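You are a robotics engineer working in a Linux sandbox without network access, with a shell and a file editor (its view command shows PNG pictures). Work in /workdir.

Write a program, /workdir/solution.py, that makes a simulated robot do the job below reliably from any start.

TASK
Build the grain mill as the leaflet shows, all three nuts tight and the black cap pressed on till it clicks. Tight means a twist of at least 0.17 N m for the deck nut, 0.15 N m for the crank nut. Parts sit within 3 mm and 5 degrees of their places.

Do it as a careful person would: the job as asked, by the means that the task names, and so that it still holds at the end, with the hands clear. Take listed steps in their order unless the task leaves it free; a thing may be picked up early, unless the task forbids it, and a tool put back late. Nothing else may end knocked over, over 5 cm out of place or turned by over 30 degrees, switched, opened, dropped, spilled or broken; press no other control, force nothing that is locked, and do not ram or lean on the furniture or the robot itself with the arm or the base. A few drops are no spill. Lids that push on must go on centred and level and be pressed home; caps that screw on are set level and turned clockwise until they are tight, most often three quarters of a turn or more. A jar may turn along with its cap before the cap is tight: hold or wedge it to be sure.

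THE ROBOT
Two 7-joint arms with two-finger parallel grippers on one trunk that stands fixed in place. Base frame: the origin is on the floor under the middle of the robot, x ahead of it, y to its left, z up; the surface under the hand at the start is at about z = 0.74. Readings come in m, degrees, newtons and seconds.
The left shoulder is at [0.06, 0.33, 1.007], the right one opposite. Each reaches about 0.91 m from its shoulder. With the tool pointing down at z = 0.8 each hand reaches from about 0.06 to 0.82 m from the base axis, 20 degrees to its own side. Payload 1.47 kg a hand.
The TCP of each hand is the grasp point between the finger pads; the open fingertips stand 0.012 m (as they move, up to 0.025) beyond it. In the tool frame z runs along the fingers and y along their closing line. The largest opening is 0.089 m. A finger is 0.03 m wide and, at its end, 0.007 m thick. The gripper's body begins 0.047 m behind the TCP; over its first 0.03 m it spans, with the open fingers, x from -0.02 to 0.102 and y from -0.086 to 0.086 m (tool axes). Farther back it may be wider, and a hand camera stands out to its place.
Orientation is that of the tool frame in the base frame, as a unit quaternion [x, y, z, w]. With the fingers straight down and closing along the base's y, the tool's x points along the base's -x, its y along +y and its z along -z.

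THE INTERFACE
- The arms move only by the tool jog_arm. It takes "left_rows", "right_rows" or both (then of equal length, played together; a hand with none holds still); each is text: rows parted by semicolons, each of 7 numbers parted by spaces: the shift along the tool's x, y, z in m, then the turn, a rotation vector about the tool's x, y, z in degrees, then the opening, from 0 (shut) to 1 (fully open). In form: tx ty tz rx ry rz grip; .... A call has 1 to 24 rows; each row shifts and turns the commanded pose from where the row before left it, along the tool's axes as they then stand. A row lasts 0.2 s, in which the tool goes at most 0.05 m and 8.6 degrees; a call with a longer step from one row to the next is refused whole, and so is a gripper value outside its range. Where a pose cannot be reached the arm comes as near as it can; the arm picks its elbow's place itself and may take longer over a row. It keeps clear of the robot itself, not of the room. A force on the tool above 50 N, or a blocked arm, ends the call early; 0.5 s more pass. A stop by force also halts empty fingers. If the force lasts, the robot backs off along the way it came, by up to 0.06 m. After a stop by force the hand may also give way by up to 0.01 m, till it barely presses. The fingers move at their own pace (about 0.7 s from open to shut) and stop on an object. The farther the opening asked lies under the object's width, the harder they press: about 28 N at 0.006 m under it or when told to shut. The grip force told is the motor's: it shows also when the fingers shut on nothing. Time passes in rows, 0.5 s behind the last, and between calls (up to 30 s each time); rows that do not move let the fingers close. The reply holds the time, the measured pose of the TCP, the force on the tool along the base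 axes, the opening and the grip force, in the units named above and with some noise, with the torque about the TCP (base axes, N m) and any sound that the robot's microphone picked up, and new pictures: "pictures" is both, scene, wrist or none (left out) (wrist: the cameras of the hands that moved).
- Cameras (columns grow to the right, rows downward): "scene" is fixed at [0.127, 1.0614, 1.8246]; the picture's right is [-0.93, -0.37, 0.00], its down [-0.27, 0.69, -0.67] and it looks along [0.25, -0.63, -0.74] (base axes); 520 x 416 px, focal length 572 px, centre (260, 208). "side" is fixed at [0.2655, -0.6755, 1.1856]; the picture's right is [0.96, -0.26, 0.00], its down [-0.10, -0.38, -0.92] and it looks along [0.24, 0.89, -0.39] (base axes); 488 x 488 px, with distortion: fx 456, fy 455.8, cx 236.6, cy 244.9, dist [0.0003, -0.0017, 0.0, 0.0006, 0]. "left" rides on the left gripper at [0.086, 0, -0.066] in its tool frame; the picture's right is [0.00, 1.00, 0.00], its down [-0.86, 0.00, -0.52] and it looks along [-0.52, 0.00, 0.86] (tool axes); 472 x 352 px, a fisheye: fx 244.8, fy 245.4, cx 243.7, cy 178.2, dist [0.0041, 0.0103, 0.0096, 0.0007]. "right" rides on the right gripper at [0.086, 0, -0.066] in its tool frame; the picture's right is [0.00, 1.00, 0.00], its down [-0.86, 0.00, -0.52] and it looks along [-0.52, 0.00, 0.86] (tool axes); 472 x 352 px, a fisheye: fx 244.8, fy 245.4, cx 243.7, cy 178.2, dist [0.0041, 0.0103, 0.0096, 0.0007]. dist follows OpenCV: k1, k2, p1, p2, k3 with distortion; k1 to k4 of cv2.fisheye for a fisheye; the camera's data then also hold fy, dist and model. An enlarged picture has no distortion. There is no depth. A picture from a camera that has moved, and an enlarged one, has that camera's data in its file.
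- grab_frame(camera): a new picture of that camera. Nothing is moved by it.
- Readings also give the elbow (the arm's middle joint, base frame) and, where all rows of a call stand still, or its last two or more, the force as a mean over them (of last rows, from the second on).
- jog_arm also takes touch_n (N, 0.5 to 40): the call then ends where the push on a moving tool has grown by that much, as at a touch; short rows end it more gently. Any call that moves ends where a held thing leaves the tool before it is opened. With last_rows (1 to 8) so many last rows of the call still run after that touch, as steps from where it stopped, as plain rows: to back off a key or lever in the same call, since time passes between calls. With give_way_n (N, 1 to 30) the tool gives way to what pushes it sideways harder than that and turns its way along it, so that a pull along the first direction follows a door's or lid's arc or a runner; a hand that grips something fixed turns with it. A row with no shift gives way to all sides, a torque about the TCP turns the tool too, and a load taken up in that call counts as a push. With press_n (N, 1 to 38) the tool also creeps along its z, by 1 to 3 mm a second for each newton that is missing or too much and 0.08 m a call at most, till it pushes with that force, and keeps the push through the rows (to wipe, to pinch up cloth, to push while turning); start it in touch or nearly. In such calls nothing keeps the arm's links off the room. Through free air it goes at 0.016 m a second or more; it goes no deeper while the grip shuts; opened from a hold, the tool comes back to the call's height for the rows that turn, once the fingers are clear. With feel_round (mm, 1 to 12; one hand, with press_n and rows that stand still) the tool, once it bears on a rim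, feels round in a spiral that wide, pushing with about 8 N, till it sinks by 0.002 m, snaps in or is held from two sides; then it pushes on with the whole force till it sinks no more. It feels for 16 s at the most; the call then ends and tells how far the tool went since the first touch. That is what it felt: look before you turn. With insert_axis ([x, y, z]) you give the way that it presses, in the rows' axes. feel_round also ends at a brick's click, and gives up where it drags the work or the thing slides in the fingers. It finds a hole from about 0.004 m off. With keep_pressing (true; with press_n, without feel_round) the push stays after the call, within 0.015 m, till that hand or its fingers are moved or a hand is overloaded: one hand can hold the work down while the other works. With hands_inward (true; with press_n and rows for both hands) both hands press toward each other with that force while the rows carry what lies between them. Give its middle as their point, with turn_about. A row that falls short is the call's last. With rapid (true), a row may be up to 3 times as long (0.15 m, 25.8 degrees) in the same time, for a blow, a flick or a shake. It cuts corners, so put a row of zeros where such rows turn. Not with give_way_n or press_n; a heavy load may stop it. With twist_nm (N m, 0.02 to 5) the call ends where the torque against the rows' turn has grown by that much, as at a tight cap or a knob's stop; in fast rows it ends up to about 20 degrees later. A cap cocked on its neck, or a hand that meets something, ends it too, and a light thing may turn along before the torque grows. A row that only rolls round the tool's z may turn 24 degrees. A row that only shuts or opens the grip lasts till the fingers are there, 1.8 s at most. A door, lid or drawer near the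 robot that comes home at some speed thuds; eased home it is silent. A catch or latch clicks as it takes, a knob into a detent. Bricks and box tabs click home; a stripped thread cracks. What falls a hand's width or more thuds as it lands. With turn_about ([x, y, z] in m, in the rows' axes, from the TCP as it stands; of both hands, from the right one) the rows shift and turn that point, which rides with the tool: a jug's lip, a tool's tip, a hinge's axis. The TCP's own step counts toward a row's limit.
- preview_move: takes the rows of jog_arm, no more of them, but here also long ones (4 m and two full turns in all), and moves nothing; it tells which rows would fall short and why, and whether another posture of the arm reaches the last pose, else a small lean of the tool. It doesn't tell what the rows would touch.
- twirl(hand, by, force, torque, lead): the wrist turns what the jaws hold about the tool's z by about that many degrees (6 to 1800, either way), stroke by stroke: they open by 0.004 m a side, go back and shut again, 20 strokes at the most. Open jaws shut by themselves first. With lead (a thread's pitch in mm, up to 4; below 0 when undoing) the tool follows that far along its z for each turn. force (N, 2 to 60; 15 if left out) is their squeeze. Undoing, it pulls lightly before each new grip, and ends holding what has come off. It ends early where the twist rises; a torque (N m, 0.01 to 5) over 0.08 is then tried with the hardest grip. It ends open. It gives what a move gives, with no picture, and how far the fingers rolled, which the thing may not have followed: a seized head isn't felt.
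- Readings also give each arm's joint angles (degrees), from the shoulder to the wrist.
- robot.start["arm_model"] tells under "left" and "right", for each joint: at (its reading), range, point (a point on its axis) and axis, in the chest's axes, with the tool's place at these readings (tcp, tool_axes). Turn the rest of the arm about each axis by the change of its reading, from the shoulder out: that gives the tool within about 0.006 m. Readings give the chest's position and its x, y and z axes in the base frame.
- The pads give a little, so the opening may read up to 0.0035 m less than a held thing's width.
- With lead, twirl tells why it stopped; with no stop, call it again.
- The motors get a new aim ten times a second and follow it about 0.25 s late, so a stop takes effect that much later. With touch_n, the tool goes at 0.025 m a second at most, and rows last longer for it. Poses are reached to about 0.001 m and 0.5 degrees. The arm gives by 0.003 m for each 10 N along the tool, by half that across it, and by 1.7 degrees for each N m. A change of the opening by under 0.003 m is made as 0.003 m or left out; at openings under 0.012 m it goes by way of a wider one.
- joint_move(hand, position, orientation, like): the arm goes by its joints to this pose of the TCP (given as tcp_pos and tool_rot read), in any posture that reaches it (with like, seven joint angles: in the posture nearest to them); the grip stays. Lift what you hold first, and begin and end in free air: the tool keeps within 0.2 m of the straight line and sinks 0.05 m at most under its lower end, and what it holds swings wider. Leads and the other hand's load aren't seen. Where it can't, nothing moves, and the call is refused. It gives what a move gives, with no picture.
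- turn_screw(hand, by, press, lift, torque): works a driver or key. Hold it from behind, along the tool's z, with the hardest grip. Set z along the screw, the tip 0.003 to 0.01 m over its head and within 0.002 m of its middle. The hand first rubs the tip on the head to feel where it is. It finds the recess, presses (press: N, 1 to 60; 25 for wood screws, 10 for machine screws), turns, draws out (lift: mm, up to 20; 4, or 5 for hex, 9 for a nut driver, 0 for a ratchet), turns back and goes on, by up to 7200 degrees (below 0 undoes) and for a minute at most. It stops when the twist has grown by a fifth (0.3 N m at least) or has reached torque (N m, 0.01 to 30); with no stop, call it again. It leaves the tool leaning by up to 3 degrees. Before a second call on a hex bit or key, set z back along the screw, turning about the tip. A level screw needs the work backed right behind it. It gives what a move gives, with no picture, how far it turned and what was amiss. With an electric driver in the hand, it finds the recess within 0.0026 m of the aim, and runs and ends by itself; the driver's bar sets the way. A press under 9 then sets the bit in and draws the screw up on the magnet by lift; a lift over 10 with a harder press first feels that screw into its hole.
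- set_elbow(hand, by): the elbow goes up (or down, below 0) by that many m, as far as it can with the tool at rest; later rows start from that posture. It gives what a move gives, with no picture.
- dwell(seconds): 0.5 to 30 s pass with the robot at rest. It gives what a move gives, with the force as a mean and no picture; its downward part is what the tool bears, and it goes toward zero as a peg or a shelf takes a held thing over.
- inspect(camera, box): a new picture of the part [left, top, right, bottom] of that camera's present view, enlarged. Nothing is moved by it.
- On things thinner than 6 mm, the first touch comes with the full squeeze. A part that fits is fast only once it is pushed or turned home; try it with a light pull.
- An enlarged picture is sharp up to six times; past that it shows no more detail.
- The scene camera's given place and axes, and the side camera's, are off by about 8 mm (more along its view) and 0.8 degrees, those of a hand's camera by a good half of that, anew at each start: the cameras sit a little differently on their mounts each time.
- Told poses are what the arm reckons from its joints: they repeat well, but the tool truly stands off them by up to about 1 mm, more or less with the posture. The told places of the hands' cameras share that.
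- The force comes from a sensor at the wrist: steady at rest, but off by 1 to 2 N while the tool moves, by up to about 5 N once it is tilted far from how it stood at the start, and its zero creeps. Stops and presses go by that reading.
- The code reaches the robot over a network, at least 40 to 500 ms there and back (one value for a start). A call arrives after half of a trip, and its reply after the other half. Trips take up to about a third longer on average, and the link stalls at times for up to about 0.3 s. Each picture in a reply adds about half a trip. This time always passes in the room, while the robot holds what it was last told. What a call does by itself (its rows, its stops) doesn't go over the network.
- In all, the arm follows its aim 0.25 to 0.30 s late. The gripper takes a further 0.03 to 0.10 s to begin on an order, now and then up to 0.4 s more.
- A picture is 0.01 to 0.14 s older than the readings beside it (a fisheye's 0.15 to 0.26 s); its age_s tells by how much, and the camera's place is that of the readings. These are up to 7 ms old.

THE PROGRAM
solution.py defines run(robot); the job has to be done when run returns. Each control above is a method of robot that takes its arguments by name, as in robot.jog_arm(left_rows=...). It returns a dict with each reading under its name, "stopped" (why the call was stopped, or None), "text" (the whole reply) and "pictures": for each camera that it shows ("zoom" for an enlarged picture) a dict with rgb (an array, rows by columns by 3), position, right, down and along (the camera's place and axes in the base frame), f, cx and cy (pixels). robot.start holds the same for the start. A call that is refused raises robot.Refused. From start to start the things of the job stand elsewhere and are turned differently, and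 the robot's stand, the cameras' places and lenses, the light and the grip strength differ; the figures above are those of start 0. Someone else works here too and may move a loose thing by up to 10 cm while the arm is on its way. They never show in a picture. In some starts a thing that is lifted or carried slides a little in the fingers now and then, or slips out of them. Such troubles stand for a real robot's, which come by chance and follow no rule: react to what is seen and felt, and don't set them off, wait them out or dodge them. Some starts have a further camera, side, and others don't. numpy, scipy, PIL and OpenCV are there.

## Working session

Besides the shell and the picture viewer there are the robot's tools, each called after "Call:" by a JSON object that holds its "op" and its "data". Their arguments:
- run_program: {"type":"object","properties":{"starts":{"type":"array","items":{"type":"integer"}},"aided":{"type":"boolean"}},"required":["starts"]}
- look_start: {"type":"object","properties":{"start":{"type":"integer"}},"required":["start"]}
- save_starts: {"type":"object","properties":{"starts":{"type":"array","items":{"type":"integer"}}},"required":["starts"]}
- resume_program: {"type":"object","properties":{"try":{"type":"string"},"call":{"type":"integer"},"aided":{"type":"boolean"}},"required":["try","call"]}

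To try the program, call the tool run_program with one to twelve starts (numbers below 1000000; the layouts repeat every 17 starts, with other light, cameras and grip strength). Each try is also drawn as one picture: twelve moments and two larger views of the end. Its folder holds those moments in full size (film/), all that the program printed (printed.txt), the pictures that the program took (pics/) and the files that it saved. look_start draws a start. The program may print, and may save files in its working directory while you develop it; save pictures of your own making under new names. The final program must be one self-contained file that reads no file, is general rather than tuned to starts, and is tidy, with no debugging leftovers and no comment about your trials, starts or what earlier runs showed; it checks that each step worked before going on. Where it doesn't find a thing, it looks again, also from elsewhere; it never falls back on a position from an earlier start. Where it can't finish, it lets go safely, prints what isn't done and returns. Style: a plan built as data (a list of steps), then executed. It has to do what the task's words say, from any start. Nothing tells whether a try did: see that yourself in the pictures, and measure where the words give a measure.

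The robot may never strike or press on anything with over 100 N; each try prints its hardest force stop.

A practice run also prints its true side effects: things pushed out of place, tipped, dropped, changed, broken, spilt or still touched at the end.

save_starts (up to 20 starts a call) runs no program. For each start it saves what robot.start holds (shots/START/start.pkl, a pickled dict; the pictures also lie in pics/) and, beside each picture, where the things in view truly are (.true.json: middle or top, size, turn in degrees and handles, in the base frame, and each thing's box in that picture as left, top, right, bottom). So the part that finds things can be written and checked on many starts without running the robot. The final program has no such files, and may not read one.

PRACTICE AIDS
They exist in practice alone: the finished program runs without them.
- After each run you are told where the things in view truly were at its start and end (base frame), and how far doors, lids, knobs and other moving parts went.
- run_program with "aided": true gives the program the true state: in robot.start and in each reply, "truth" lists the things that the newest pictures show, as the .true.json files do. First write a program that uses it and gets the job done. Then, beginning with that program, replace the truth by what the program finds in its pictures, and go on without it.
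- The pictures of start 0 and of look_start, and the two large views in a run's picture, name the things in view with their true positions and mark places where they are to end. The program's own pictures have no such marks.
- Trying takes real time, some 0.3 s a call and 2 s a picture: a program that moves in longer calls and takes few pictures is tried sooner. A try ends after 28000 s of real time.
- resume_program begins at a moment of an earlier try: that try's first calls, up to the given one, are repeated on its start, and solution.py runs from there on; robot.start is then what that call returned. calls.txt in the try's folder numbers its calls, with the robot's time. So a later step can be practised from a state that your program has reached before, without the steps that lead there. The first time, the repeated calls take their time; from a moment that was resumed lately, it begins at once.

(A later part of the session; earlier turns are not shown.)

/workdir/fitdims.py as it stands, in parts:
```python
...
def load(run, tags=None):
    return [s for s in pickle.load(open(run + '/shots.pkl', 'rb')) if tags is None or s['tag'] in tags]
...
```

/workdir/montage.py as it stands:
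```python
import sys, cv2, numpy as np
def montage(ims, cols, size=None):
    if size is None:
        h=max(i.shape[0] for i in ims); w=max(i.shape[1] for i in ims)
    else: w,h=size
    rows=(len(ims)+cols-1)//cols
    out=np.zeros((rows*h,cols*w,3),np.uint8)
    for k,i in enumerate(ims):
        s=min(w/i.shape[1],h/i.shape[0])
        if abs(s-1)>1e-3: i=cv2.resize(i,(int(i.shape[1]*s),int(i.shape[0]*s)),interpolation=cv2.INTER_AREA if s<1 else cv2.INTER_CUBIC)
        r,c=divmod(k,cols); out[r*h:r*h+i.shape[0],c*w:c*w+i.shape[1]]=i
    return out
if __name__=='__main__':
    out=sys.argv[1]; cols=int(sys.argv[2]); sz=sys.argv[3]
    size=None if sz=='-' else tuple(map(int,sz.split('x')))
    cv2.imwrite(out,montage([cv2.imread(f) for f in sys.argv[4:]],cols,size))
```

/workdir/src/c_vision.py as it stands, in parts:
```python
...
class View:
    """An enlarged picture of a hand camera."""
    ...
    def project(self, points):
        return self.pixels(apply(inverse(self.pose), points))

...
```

Call:
{"op": "run_program", "data": {"starts": [8,9,10,11,12,13,14,15,16], "aided": true}}

```text
start 8: the program ran to its end; ended at 54 s after 31 calls; force stops 0; side effects: none; picture: runs/012_start8/film.png
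truly, at the start (base frame, m): mill base middle [0.599, 0.032, 0.798], turned -87.0 degrees; notched side panel middle [0.671, 0.361, 0.783], turned -80.0 degrees; plain back panel middle [0.707, 0.368, 0.783], turned -80.0 degrees; notched side panel middle [0.742, 0.374, 0.783], turned -80.0 degrees; meal drawer middle [0.417, 0.117, 0.776], turned 58.0 degrees; spindle bridge middle [0.383, -0.078, 0.75], turned 112.0 degrees; square spindle middle [0.72, -0.101, 0.806], turned -69.0 degrees; gap ring middle [0.487, -0.016, 0.743], turned -125.0 degrees; cone burr middle [0.395, -0.23, 0.75], turned -101.0 degrees; bearing sleeve middle [0.717, -0.001, 0.765], turned -76.0 degrees; mill deck middle [0.427, 0.275, 0.753], turned -172.0 degrees; ring burr middle [0.566, -0.124, 0.753], turned -120.0 degrees; copper hopper middle [0.699, -0.228, 0.762], turned 80.0 degrees; mill crank middle [0.529, -0.299, 0.766], turned -104.0 degrees; crank grip middle [0.482, -0.161, 0.755], turned 54.0 degrees; deck nut middle [0.701, 0.205, 0.746], turned 116.0 degrees
truly, at the end (base frame, m): mill base middle [0.599, 0.032, 0.798], turned -87.0 degrees; notched side panel middle [0.671, 0.361, 0.783], turned -80.0 degrees; plain back panel middle [0.707, 0.368, 0.783], turned -80.0 degrees; notched side panel middle [0.742, 0.374, 0.783], turned -80.0 degrees; meal drawer middle [0.417, 0.117, 0.776], turned 58.0 degrees; spindle bridge middle [0.383, -0.078, 0.75], turned 112.0 degrees; square spindle middle [0.72, -0.101, 0.806], turned -69.0 degrees; gap ring middle [0.487, -0.016, 0.743], turned -125.0 degrees; cone burr middle [0.395, -0.23, 0.75], turned -101.0 degrees; bearing sleeve middle [0.717, -0.001, 0.765], turned -76.0 degrees; mill deck middle [0.427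, 0.275, 0.753], turned -172.0 degrees; ring burr middle [0.566, -0.124, 0.753], turned -120.0 degrees; copper hopper middle [0.699, -0.228, 0.762], turned 80.0 degrees; mill crank middle [0.529, -0.299, 0.766], turned -104.0 degrees; crank grip middle [0.482, -0.161, 0.755], turned 54.0 degrees; deck nut middle [0.701, 0.205, 0.746], turned 116.0 degrees

start 9: the program ran to its end; ended at 55 s after 31 calls; force stops 0; side effects: none; picture: runs/012_start9/film.png
truly, at the start (base frame, m): mill base middle [0.625, 0.041, 0.798], turned -91.0 degrees; notched side panel middle [0.733, 0.34, 0.783], turned -75.0 degrees; plain back panel middle [0.768, 0.35, 0.783], turned -75.0 degrees; notched side panel middle [0.802, 0.359, 0.783], turned -75.0 degrees; meal drawer middle [0.683, 0.21, 0.776], turned -27.0 degrees; spindle bridge middle [0.492, 0.047, 0.75], turned -87.0 degrees; square spindle middle [0.725, -0.092, 0.806], turned -90.0 degrees; gap ring middle [0.513, -0.086, 0.743], turned -175.0 degrees; cone burr middle [0.536, -0.178, 0.75], turned -62.0 degrees; bearing sleeve middle [0.424, 0.021, 0.765], turned -30.0 degrees; mill deck middle [0.562, 0.416, 0.757], turned 27.0 degrees; ring burr middle [0.587, -0.302, 0.753], turned 175.0 degrees; copper hopper middle [0.745, -0.279, 0.762], turned 174.0 degrees; mill crank middle [0.358, -0.228, 0.766], turned 11.0 degrees; crank grip middle [0.655, -0.122, 0.755], turned 171.0 degrees; deck nut middle [0.507, 0.15, 0.746], turned 28.0 degrees
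truly, at the end (base frame, m): mill base middle [0.625, 0.041, 0.798], turned -91.0 degrees; notched side panel middle [0.733, 0.34, 0.783], turned -75.0 degrees; plain back panel middle [0.768, 0.35, 0.783], turned -75.0 degrees; notched side panel middle [0.802, 0.359, 0.783], turned -75.0 degrees; meal drawer middle [0.683, 0.21, 0.776], turned -27.0 degrees; spindle bridge middle [0.492, 0.047, 0.75], turned -87.0 degrees; square spindle middle [0.725, -0.092, 0.806], turned -90.0 degrees; gap ring middle [0.513, -0.086, 0.743], turned -175.0 degrees; cone burr middle [0.536, -0.178, 0.75], turned -62.0 degrees; bearing sleeve middle [0.424, 0.021, 0.765], turned -30.0 degrees; mill deck middle [0.562, 0.416, 0.757], turned 27.0 degrees; ring burr middle [0.587, -0.302, 0.753], turned 175.0 degrees; copper hopper middle [0.745, -0.279, 0.762], turned 174.0 degrees; mill crank middle [0.358, -0.228, 0.766], turned 11.0 degrees; crank grip middle [0.655, -0.122, 0.755], turned 171.0 degrees; deck nut middle [0.507, 0.15, 0.746], turned 28.0 degrees

start 10: the program ran to its end; ended at 57 s after 31 calls; force stops 0; side effects: none; picture: runs/012_start10/film.png
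truly, at the start (base frame, m): mill base middle [0.665, -0.008, 0.798], turned -90.0 degrees; notched side panel middle [0.751, 0.322, 0.783], turned -82.0 degrees; plain back panel middle [0.787, 0.327, 0.783], turned -82.0 degrees; notched side panel middle [0.823, 0.332, 0.783], turned -82.0 degrees; meal drawer middle [0.743, 0.158, 0.776], turned 23.0 degrees; spindle bridge middle [0.502, 0.057, 0.75], turned 34.0 degrees; square spindle middle [0.782, -0.19, 0.806], turned -81.0 degrees; gap ring middle [0.458, -0.066, 0.743], turned -112.0 degrees; cone burr middle [0.592, 0.159, 0.75], turned -136.0 degrees; bearing sleeve middle [0.786, -0.01, 0.765], turned 67.0 degrees; mill deck middle [0.432, 0.19, 0.746], turned 178.0 degrees; ring burr middle [0.578, -0.142, 0.753], turned 57.0 degrees; copper hopper middle [0.683, -0.159, 0.762], turned 89.0 degrees; mill crank middle [0.681, -0.337, 0.766], turned 45.0 degrees; crank grip middle [0.446, -0.253, 0.755], turned -168.0 degrees; deck nut middle [0.523, -0.049, 0.746], turned 173.0 degrees
truly, at the end (base frame, m): mill base middle [0.665, -0.008, 0.798], turned -90.0 degrees; notched side panel middle [0.751, 0.322, 0.783], turned -82.0 degrees; plain back panel middle [0.787, 0.327, 0.783], turned -82.0 degrees; notched side panel middle [0.823, 0.332, 0.783], turned -82.0 degrees; meal drawer middle [0.743, 0.158, 0.776], turned 23.0 degrees; spindle bridge middle [0.502, 0.057, 0.75], turned 34.0 degrees; square spindle middle [0.782, -0.19, 0.806], turned -81.0 degrees; gap ring middle [0.458, -0.066, 0.743], turned -112.0 degrees; cone burr middle [0.592, 0.159, 0.75], turned -136.0 degrees; bearing sleeve middle [0.786, -0.01, 0.765], turned 67.0 degrees; mill deck middle [0.432, 0.19,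 0.746], turned 178.0 degrees; ring burr middle [0.578, -0.142, 0.753], turned 57.0 degrees; copper hopper middle [0.683, -0.159, 0.762], turned 89.0 degrees; mill crank middle [0.681, -0.337, 0.766], turned 45.0 degrees; crank grip middle [0.446, -0.253, 0.755], turned -168.0 degrees; deck nut middle [0.523, -0.049, 0.746], turned 173.0 degrees

start 11: the program ran to its end; ended at 64 s after 31 calls; force stops 0; side effects: none; picture: runs/012_start11/film.png
truly, at the start (base frame, m): mill base middle [0.629, 0.124, 0.798], turned -179.0 degrees; notched side panel middle [0.704, 0.435, 0.783], turned -88.0 degrees; plain back panel middle [0.74, 0.436, 0.783], turned -88.0 degrees; notched side panel middle [0.776, 0.437, 0.783], turned -88.0 degrees; meal drawer middle [0.623, 0.272, 0.776], turned -72.0 degrees; spindle bridge middle [0.411, 0.247, 0.75], turned 178.0 degrees; square spindle middle [0.624, 0.004, 0.806], turned -82.0 degrees; gap ring middle [0.426, 0.135, 0.743], turned -77.0 degrees; cone burr middle [0.49, 0.193, 0.75], turned 97.0 degrees; bearing sleeve middle [0.47, 0.104, 0.765], turned -103.0 degrees; mill deck middle [0.562, 0.448, 0.758], turned -123.0 degrees; ring burr middle [0.474, 0.038, 0.753], turned -108.0 degrees; copper hopper middle [0.528, -0.12, 0.762], turned -20.0 degrees; mill crank middle [0.538, -0.281, 0.766], turned 39.0 degrees; crank grip middle [0.667, -0.139, 0.755], turned 21.0 degrees; deck nut middle [0.377, 0.191, 0.746], turned 83.0 degrees
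truly, at the end (base frame, m): mill base middle [0.629, 0.124, 0.798], turned -179.0 degrees; notched side panel middle [0.704, 0.435, 0.783], turned -88.0 degrees; plain back panel middle [0.74, 0.436, 0.783], turned -88.0 degrees; notched side panel middle [0.776, 0.437, 0.783], turned -88.0 degrees; meal drawer middle [0.623, 0.272, 0.776], turned -72.0 degrees; spindle bridge middle [0.411, 0.247, 0.75], turned 178.0 degrees; square spindle middle [0.624, 0.004, 0.806], turned -82.0 degrees; gap ring middle [0.426, 0.135, 0.743], turned -77.0 degrees; cone burr middle [0.49, 0.193, 0.75], turned 97.0 degrees; bearing sleeve middle [0.47, 0.104, 0.765], turned -103.0 degrees; mill deck middle [0.562, 0.448, 0.758], turned -123.0 degrees; ring burr middle [0.474, 0.038, 0.753], turned -108.0 degrees; copper hopper middle [0.528, -0.12, 0.762], turned -20.0 degrees; mill crank middle [0.538, -0.281, 0.766], turned 39.0 degrees; crank grip middle [0.667, -0.139, 0.755], turned 21.0 degrees; deck nut middle [0.377, 0.191, 0.746], turned 83.0 degrees

start 12: the program ran to its end; ended at 50 s after 31 calls; force stops 0; side effects: none; picture: runs/012_start12/film.png
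truly, at the start (base frame, m): mill base middle [0.621, 0.039, 0.798], turned -85.0 degrees; notched side panel middle [0.658, 0.362, 0.783], turned -106.0 degrees; plain back panel middle [0.692, 0.353, 0.783], turned -106.0 degrees; notched side panel middle [0.727, 0.343, 0.783], turned -106.0 degrees; meal drawer middle [0.667, 0.206, 0.776], turned 30.0 degrees; spindle bridge middle [0.529, 0.222, 0.75], turned -78.0 degrees; square spindle middle [0.668, -0.115, 0.806], turned -85.0 degrees; gap ring middle [0.737, -0.041, 0.743], turned 50.0 degrees; cone burr middle [0.428, -0.295, 0.75], turned -165.0 degrees; bearing sleeve middle [0.507, -0.157, 0.765], turned -75.0 degrees; mill deck middle [0.41, 0.223, 0.746], turned -88.0 degrees; ring burr middle [0.532, -0.224, 0.753], turned 143.0 degrees; copper hopper middle [0.684, -0.249, 0.762], turned 107.0 degrees; mill crank middle [0.391, 0.046, 0.766], turned -34.0 degrees; crank grip middle [0.474, -0.026, 0.755], turned 93.0 degrees; deck nut middle [0.477, 0.128, 0.746], turned 144.0 degrees
truly, at the end (base frame, m): mill base middle [0.621, 0.039, 0.798], turned -85.0 degrees; notched side panel middle [0.658, 0.362, 0.783], turned -106.0 degrees; plain back panel middle [0.692, 0.353, 0.783], turned -106.0 degrees; notched side panel middle [0.727, 0.343, 0.783], turned -106.0 degrees; meal drawer middle [0.667, 0.206, 0.776], turned 30.0 degrees; spindle bridge middle [0.529, 0.222, 0.75], turned -78.0 degrees; square spindle middle [0.668, -0.115, 0.806], turned -85.0 degrees; gap ring middle [0.737, -0.041, 0.743], turned 50.0 degrees; cone burr middle [0.428, -0.295, 0.75], turned -165.0 degrees; bearing sleeve middle [0.507, -0.157, 0.765], turned -75.0 degrees; mill deck middle [0.41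, 0.223, 0.746], turned -88.0 degrees; ring burr middle [0.532, -0.224, 0.753], turned 143.0 degrees; copper hopper middle [0.684, -0.249, 0.762], turned 107.0 degrees; mill crank middle [0.391, 0.046, 0.766], turned -34.0 degrees; crank grip middle [0.474, -0.026, 0.755], turned 93.0 degrees; deck nut middle [0.477, 0.128, 0.746], turned 144.0 degrees

start 13: the program ran to its end; ended at 45 s after 31 calls; force stops 0; side effects: none; picture: runs/012_start13/film.png
truly, at the start (base frame, m): mill base middle [0.663, 0.154, 0.798], turned -89.0 degrees; notched side panel middle [0.731, 0.444, 0.783], turned -97.0 degrees; plain back panel middle [0.767, 0.44, 0.783], turned -97.0 degrees; notched side panel middle [0.803, 0.436, 0.783], turned -97.0 degrees; meal drawer middle [0.631, 0.331, 0.776], turned -39.0 degrees; spindle bridge middle [0.812, 0.562, 0.75], turned -116.0 degrees; square spindle middle [0.636, -0.046, 0.806], turned -93.0 degrees; gap ring middle [0.445, -0.081, 0.743], turned -5.0 degrees; cone burr middle [0.56, -0.121, 0.75], turned -113.0 degrees; bearing sleeve middle [0.501, 0.024, 0.765], turned 171.0 degrees; mill deck middle [0.482, 0.571, 0.752], turned -134.0 degrees; ring burr middle [0.558, -0.191, 0.753], turned 6.0 degrees; copper hopper middle [0.778, -0.155, 0.762], turned -115.0 degrees; mill crank middle [0.382, -0.121, 0.766], turned -104.0 degrees; crank grip middle [0.473, 0.341, 0.755], turned -78.0 degrees; deck nut middle [0.545, 0.181, 0.746], turned -102.0 degrees
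truly, at the end (base frame, m): mill base middle [0.663, 0.154, 0.798], turned -89.0 degrees; notched side panel middle [0.731, 0.444, 0.783], turned -97.0 degrees; plain back panel middle [0.767, 0.44, 0.783], turned -97.0 degrees; notched side panel middle [0.803, 0.436, 0.783], turned -97.0 degrees; meal drawer middle [0.631, 0.331, 0.776], turned -39.0 degrees; spindle bridge middle [0.812, 0.562, 0.75], turned -116.0 degrees; square spindle middle [0.636, -0.046, 0.806], turned -93.0 degrees; gap ring middle [0.445, -0.081, 0.743], turned -5.0 degrees; cone burr middle [0.56, -0.121, 0.75], turned -113.0 degrees; bearing sleeve middle [0.501, 0.024, 0.765], turned 171.0 degrees; mill deck middle [0.482, 0.571, 0.752], turned -134.0 degrees; ring burr middle [0.558, -0.191, 0.753], turned 6.0 degrees; copper hopper middle [0.778, -0.155, 0.762], turned -115.0 degrees; mill crank middle [0.382, -0.121, 0.766], turned -104.0 degrees; crank grip middle [0.473, 0.341, 0.755], turned -78.0 degrees; deck nut middle [0.545, 0.181, 0.746], turned -102.0 degrees

start 14: the program ran to its end; ended at 58 s after 31 calls; force stops 0; side effects: none; picture: runs/012_start14/film.png
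truly, at the start (base frame, m): mill base middle [0.621, 0.152, 0.798], turned -92.0 degrees; notched side panel middle [0.746, 0.474, 0.783], turned -110.0 degrees; plain back panel middle [0.78, 0.462, 0.783], turned -110.0 degrees; notched side panel middle [0.814, 0.449, 0.783], turned -110.0 degrees; meal drawer middle [0.666, 0.316, 0.776], turned 127.0 degrees; spindle bridge middle [0.566, 0.312, 0.75], turned -91.0 degrees; square spindle middle [0.715, 0.012, 0.806], turned -69.0 degrees; gap ring middle [0.5, 0.178, 0.743], turned -19.0 degrees; cone burr middle [0.43, 0.112, 0.75], turned -23.0 degrees; bearing sleeve middle [0.442, -0.11, 0.765], turned -38.0 degrees; mill deck middle [0.405, 0.38, 0.746], turned -28.0 degrees; ring burr middle [0.625, -0.02, 0.753], turned 150.0 degrees; copper hopper middle [0.696, -0.131, 0.762], turned -94.0 degrees; mill crank middle [0.583, -0.138, 0.766], turned -135.0 degrees; crank grip middle [0.42, 0.025, 0.755], turned 122.0 degrees; deck nut middle [0.506, 0.06, 0.746], turned 172.0 degrees
truly, at the end (base frame, m): mill base middle [0.621, 0.152, 0.798], turned -92.0 degrees; notched side panel middle [0.746, 0.474, 0.783], turned -110.0 degrees; plain back panel middle [0.78, 0.462, 0.783], turned -110.0 degrees; notched side panel middle [0.814, 0.449, 0.783], turned -110.0 degrees; meal drawer middle [0.666, 0.316, 0.776], turned 127.0 degrees; spindle bridge middle [0.566, 0.312, 0.75], turned -91.0 degrees; square spindle middle [0.715, 0.012, 0.806], turned -69.0 degrees; gap ring middle [0.5, 0.178, 0.743], turned -19.0 degrees; cone burr middle [0.43, 0.112, 0.75], turned -23.0 degrees; bearing sleeve middle [0.442, -0.11, 0.765], turned -38.0 degrees; mill deck middle [0.405, 0.38, 0.746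], turned -28.0 degrees; ring burr middle [0.625, -0.02, 0.753], turned 150.0 degrees; copper hopper middle [0.696, -0.131, 0.762], turned -94.0 degrees; mill crank middle [0.583, -0.138, 0.766], turned -135.0 degrees; crank grip middle [0.42, 0.025, 0.755], turned 122.0 degrees; deck nut middle [0.506, 0.06, 0.746], turned 172.0 degrees

start 15: the program ran to its end; ended at 61 s after 31 calls; force stops 0; side effects: none; picture: runs/012_start15/film.png
truly, at the start (base frame, m): mill base middle [0.646, 0.096, 0.798], turned -90.0 degrees; notched side panel middle [0.711, 0.441, 0.783], turned -123.0 degrees; plain back panel middle [0.742, 0.421, 0.783], turned -123.0 degrees; notched side panel middle [0.772, 0.401, 0.783], turned -123.0 degrees; meal drawer middle [0.718, 0.286, 0.776], turned -2.0 degrees; spindle bridge middle [0.544, 0.257, 0.75], turned -84.0 degrees; square spindle middle [0.771, 0.022, 0.806], turned -89.0 degrees; gap ring middle [0.753, 0.182, 0.743], turned -85.0 degrees; cone burr middle [0.515, -0.163, 0.75], turned 94.0 degrees; bearing sleeve middle [0.714, -0.024, 0.765], turned -12.0 degrees; mill deck middle [0.524, 0.415, 0.756], turned 143.0 degrees; ring burr middle [0.44, 0.008, 0.753], turned 97.0 degrees; copper hopper middle [0.78, -0.165, 0.762], turned 24.0 degrees; mill crank middle [0.407, -0.188, 0.766], turned -15.0 degrees; crank grip middle [0.538, -0.009, 0.755], turned 3.0 degrees; deck nut middle [0.499, 0.145, 0.746], turned -88.0 degrees
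truly, at the end (base frame, m): mill base middle [0.646, 0.096, 0.798], turned -90.0 degrees; notched side panel middle [0.711, 0.441, 0.783], turned -123.0 degrees; plain back panel middle [0.742, 0.421, 0.783], turned -123.0 degrees; notched side panel middle [0.772, 0.401, 0.783], turned -123.0 degrees; meal drawer middle [0.718, 0.286, 0.776], turned -2.0 degrees; spindle bridge middle [0.544, 0.257, 0.75], turned -84.0 degrees; square spindle middle [0.771, 0.022, 0.806], turned -89.0 degrees; gap ring middle [0.753, 0.182, 0.743], turned -85.0 degrees; cone burr middle [0.515, -0.163, 0.75], turned 94.0 degrees; bearing sleeve middle [0.714, -0.024, 0.765], turned -12.0 degrees; mill deck middle [0.524, 0.415, 0.756], turned 143.0 degrees; ring burr middle [0.44, 0.008, 0.753], turned 97.0 degrees; copper hopper middle [0.78, -0.165, 0.762], turned 24.0 degrees; mill crank middle [0.407, -0.188, 0.766], turned -15.0 degrees; crank grip middle [0.538, -0.009, 0.755], turned 3.0 degrees; deck nut middle [0.499, 0.145, 0.746], turned -88.0 degrees

start 16: the program ran to its end; ended at 49 s after 31 calls; force stops 0; side effects: none; picture: runs/012_start16/film.png
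truly, at the start (base frame, m): mill base middle [0.62, 0.006, 0.798], turned -88.0 degrees; notched side panel middle [0.653, 0.303, 0.783], turned -95.0 degrees; plain back panel middle [0.689, 0.299, 0.783], turned -95.0 degrees; notched side panel middle [0.725, 0.296, 0.783], turned -95.0 degrees; meal drawer middle [0.659, 0.168, 0.776], turned -30.0 degrees; spindle bridge middle [0.586, 0.429, 0.75], turned -168.0 degrees; square spindle middle [0.694, -0.152, 0.806], turned -93.0 degrees; gap ring middle [0.67, -0.214, 0.743], turned 49.0 degrees; cone burr middle [0.535, -0.256, 0.75], turned -55.0 degrees; bearing sleeve middle [0.497, -0.138, 0.765], turned -124.0 degrees; mill deck middle [0.434, 0.351, 0.758], turned 88.0 degrees; ring burr middle [0.799, -0.282, 0.753], turned -1.0 degrees; copper hopper middle [0.54, -0.363, 0.762], turned -177.0 degrees; mill crank middle [0.386, -0.172, 0.766], turned 39.0 degrees; crank grip middle [0.683, -0.313, 0.755], turned 109.0 degrees; deck nut middle [0.417, 0.041, 0.746], turned 160.0 degrees
truly, at the end (base frame, m): mill base middle [0.62, 0.006, 0.798], turned -88.0 degrees; notched side panel middle [0.653, 0.303, 0.783], turned -95.0 degrees; plain back panel middle [0.689, 0.299, 0.783], turned -95.0 degrees; notched side panel middle [0.725, 0.296, 0.783], turned -95.0 degrees; meal drawer middle [0.659, 0.168, 0.776], turned -30.0 degrees; spindle bridge middle [0.586, 0.429, 0.75], turned -168.0 degrees; square spindle middle [0.694, -0.152, 0.806], turned -93.0 degrees; gap ring middle [0.67, -0.214, 0.743], turned 49.0 degrees; cone burr middle [0.535, -0.256, 0.75], turned -55.0 degrees; bearing sleeve middle [0.497, -0.138, 0.765], turned -124.0 degrees; mill deck middle [0.434, 0.351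, 0.758], turned 88.0 degrees; ring burr middle [0.799, -0.282, 0.753], turned -1.0 degrees; copper hopper middle [0.54, -0.363, 0.762], turned -177.0 degrees; mill crank middle [0.386, -0.172, 0.766], turned 39.0 degrees; crank grip middle [0.683, -0.313, 0.755], turned 109.0 degrees; deck nut middle [0.417, 0.041, 0.746], turned 160.0 degrees
```

```bash
cd /workdir
cat > data.py <<'E'
import pickle, json, glob, sys, time
for _f in sorted(glob.glob('src/[a-e]_*.py')):
    if 'v0' not in _f: exec(open(_f).read())
from montage import montage
np.set_printoptions(suppress=True, linewidth=200, precision=2)
def shots(n, tag):
    return [s for s in pickle.load(open(f'runs/{"011" if n < 8 else "012"}_start{n}/shots.pkl', 'rb')) if s['tag'] == tag]
def truth(n):
    T = {}
    for f in glob.glob(f'shots/{n}/pics/*.true.json'):
        for x in json.load(open(f))['things']: T[(x['name'], tuple(x['centre']))] = x
    return list(T.values())
def view_of(s, err=np.eye(4)): return View(s, err, s['tool'], s['width'])
def bgr(rgb, g=0.75): return np.clip(255 * (rgb[:, :, ::-1] / 255.) ** g, 0, 255).astype(np.uint8)
E
cat > mosaic.py <<'E'
from data import *
ims=[]
for n in map(int,sys.argv[1:]):
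    s=2.0
    xs=np.arange(980,260,-s); ys=np.arange(700,-620,-s)
    P=np.stack(list(np.meshgrid(xs,ys,indexing='ij'))+[np.full((len(xs),len(ys)),740.)],-1)
    out=np.zeros(P.shape[:2]+(3,),np.uint8); best=np.full(P.shape[:2],1e9)
    for sh in shots(n,'survey'):
        v=view_of(sh); px=v.project(P).astype(np.float32)
        im=cv2.remap(bgr(v.rgb,1),px[...,0],px[...,1],cv2.INTER_LINEAR); d=np.abs(px-236).max(-1); m=(d<best)&(d<235)
        out[m]=im[m]; best[m]=d[m]
    cv2.putText(out,str(n),(5,20),0,.7,(0,0,255),2); ims.append(out)
cv2.imwrite('v/m.png',montage(ims,3))
E
python mosaic.py 0 1 2 3 4 5 6 7 8
```

```text
(no output)
```

View /workdir/v/m.png

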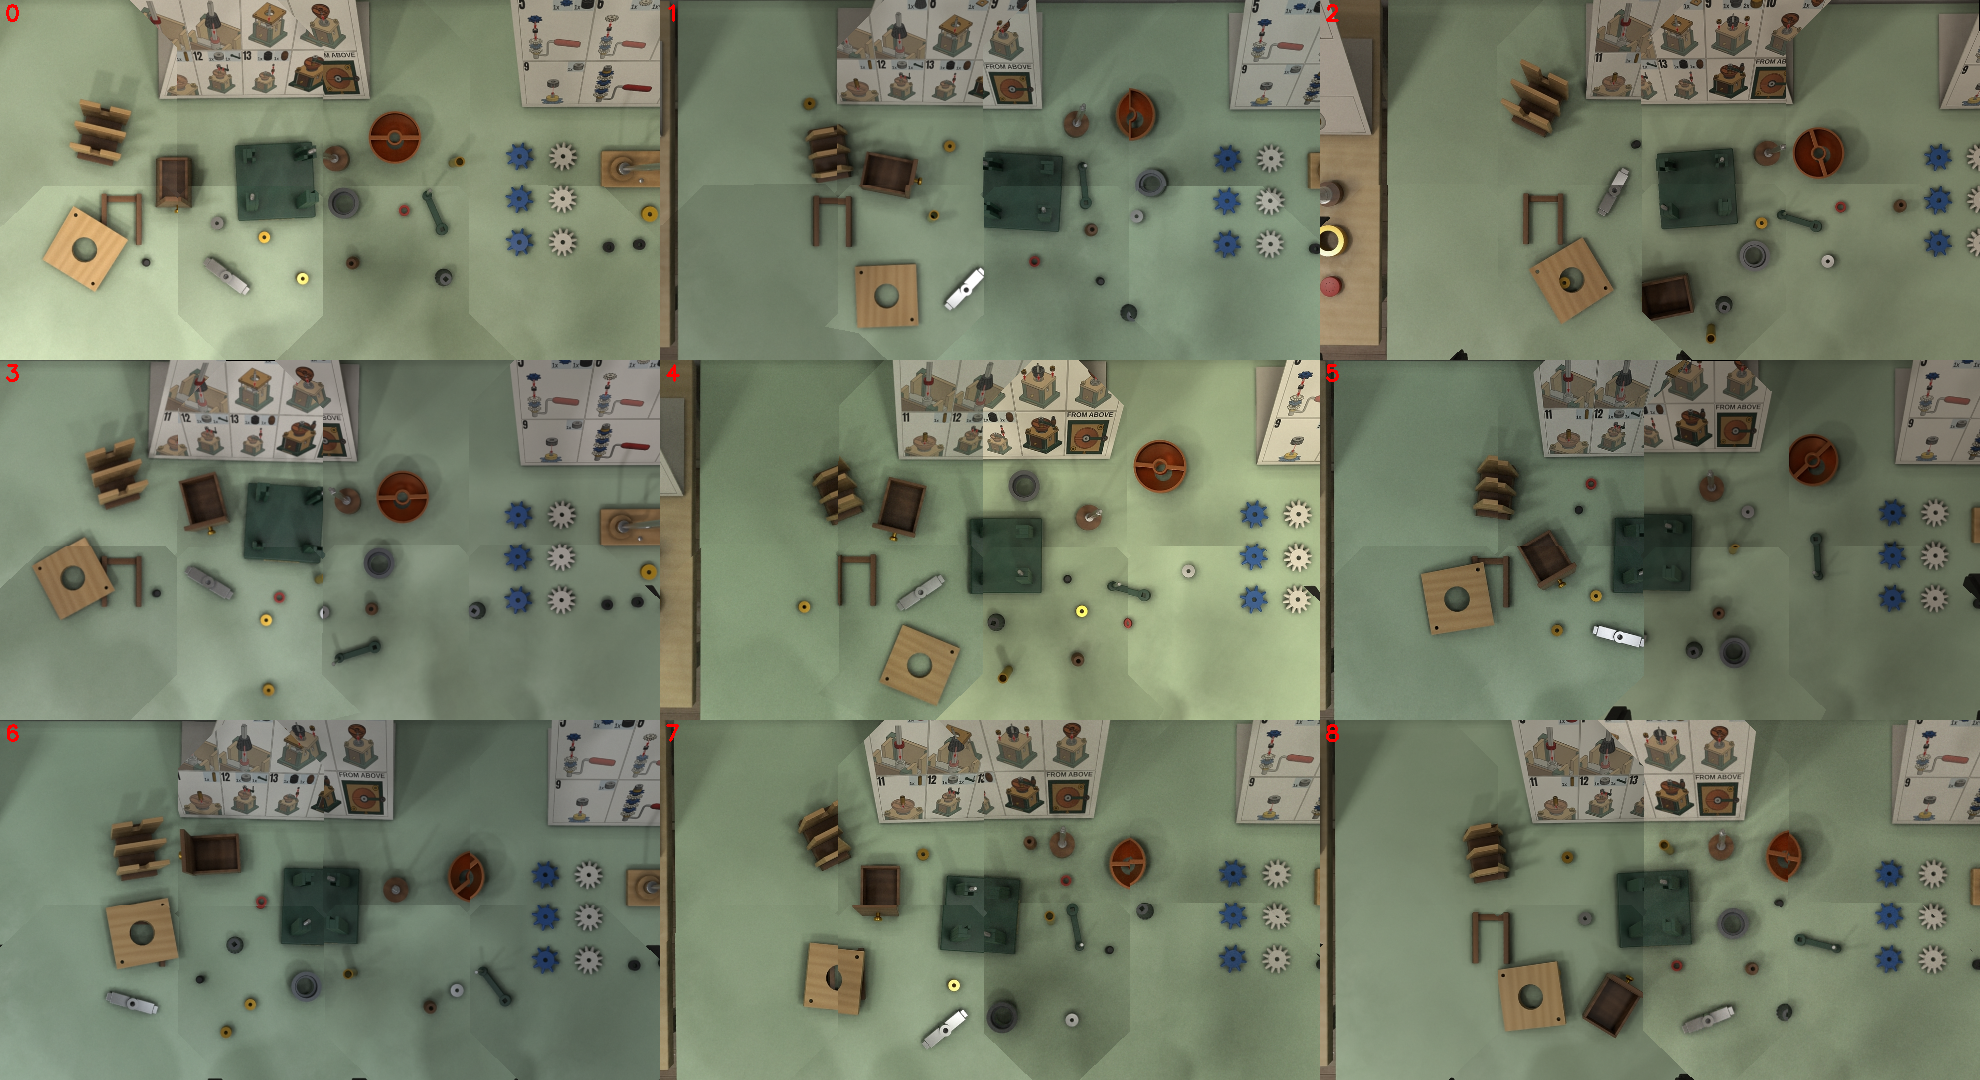

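```bash
cd /workdir && python mosaic.py 9 10 11 12 13 14 15 16
```

```text
(no output)
```

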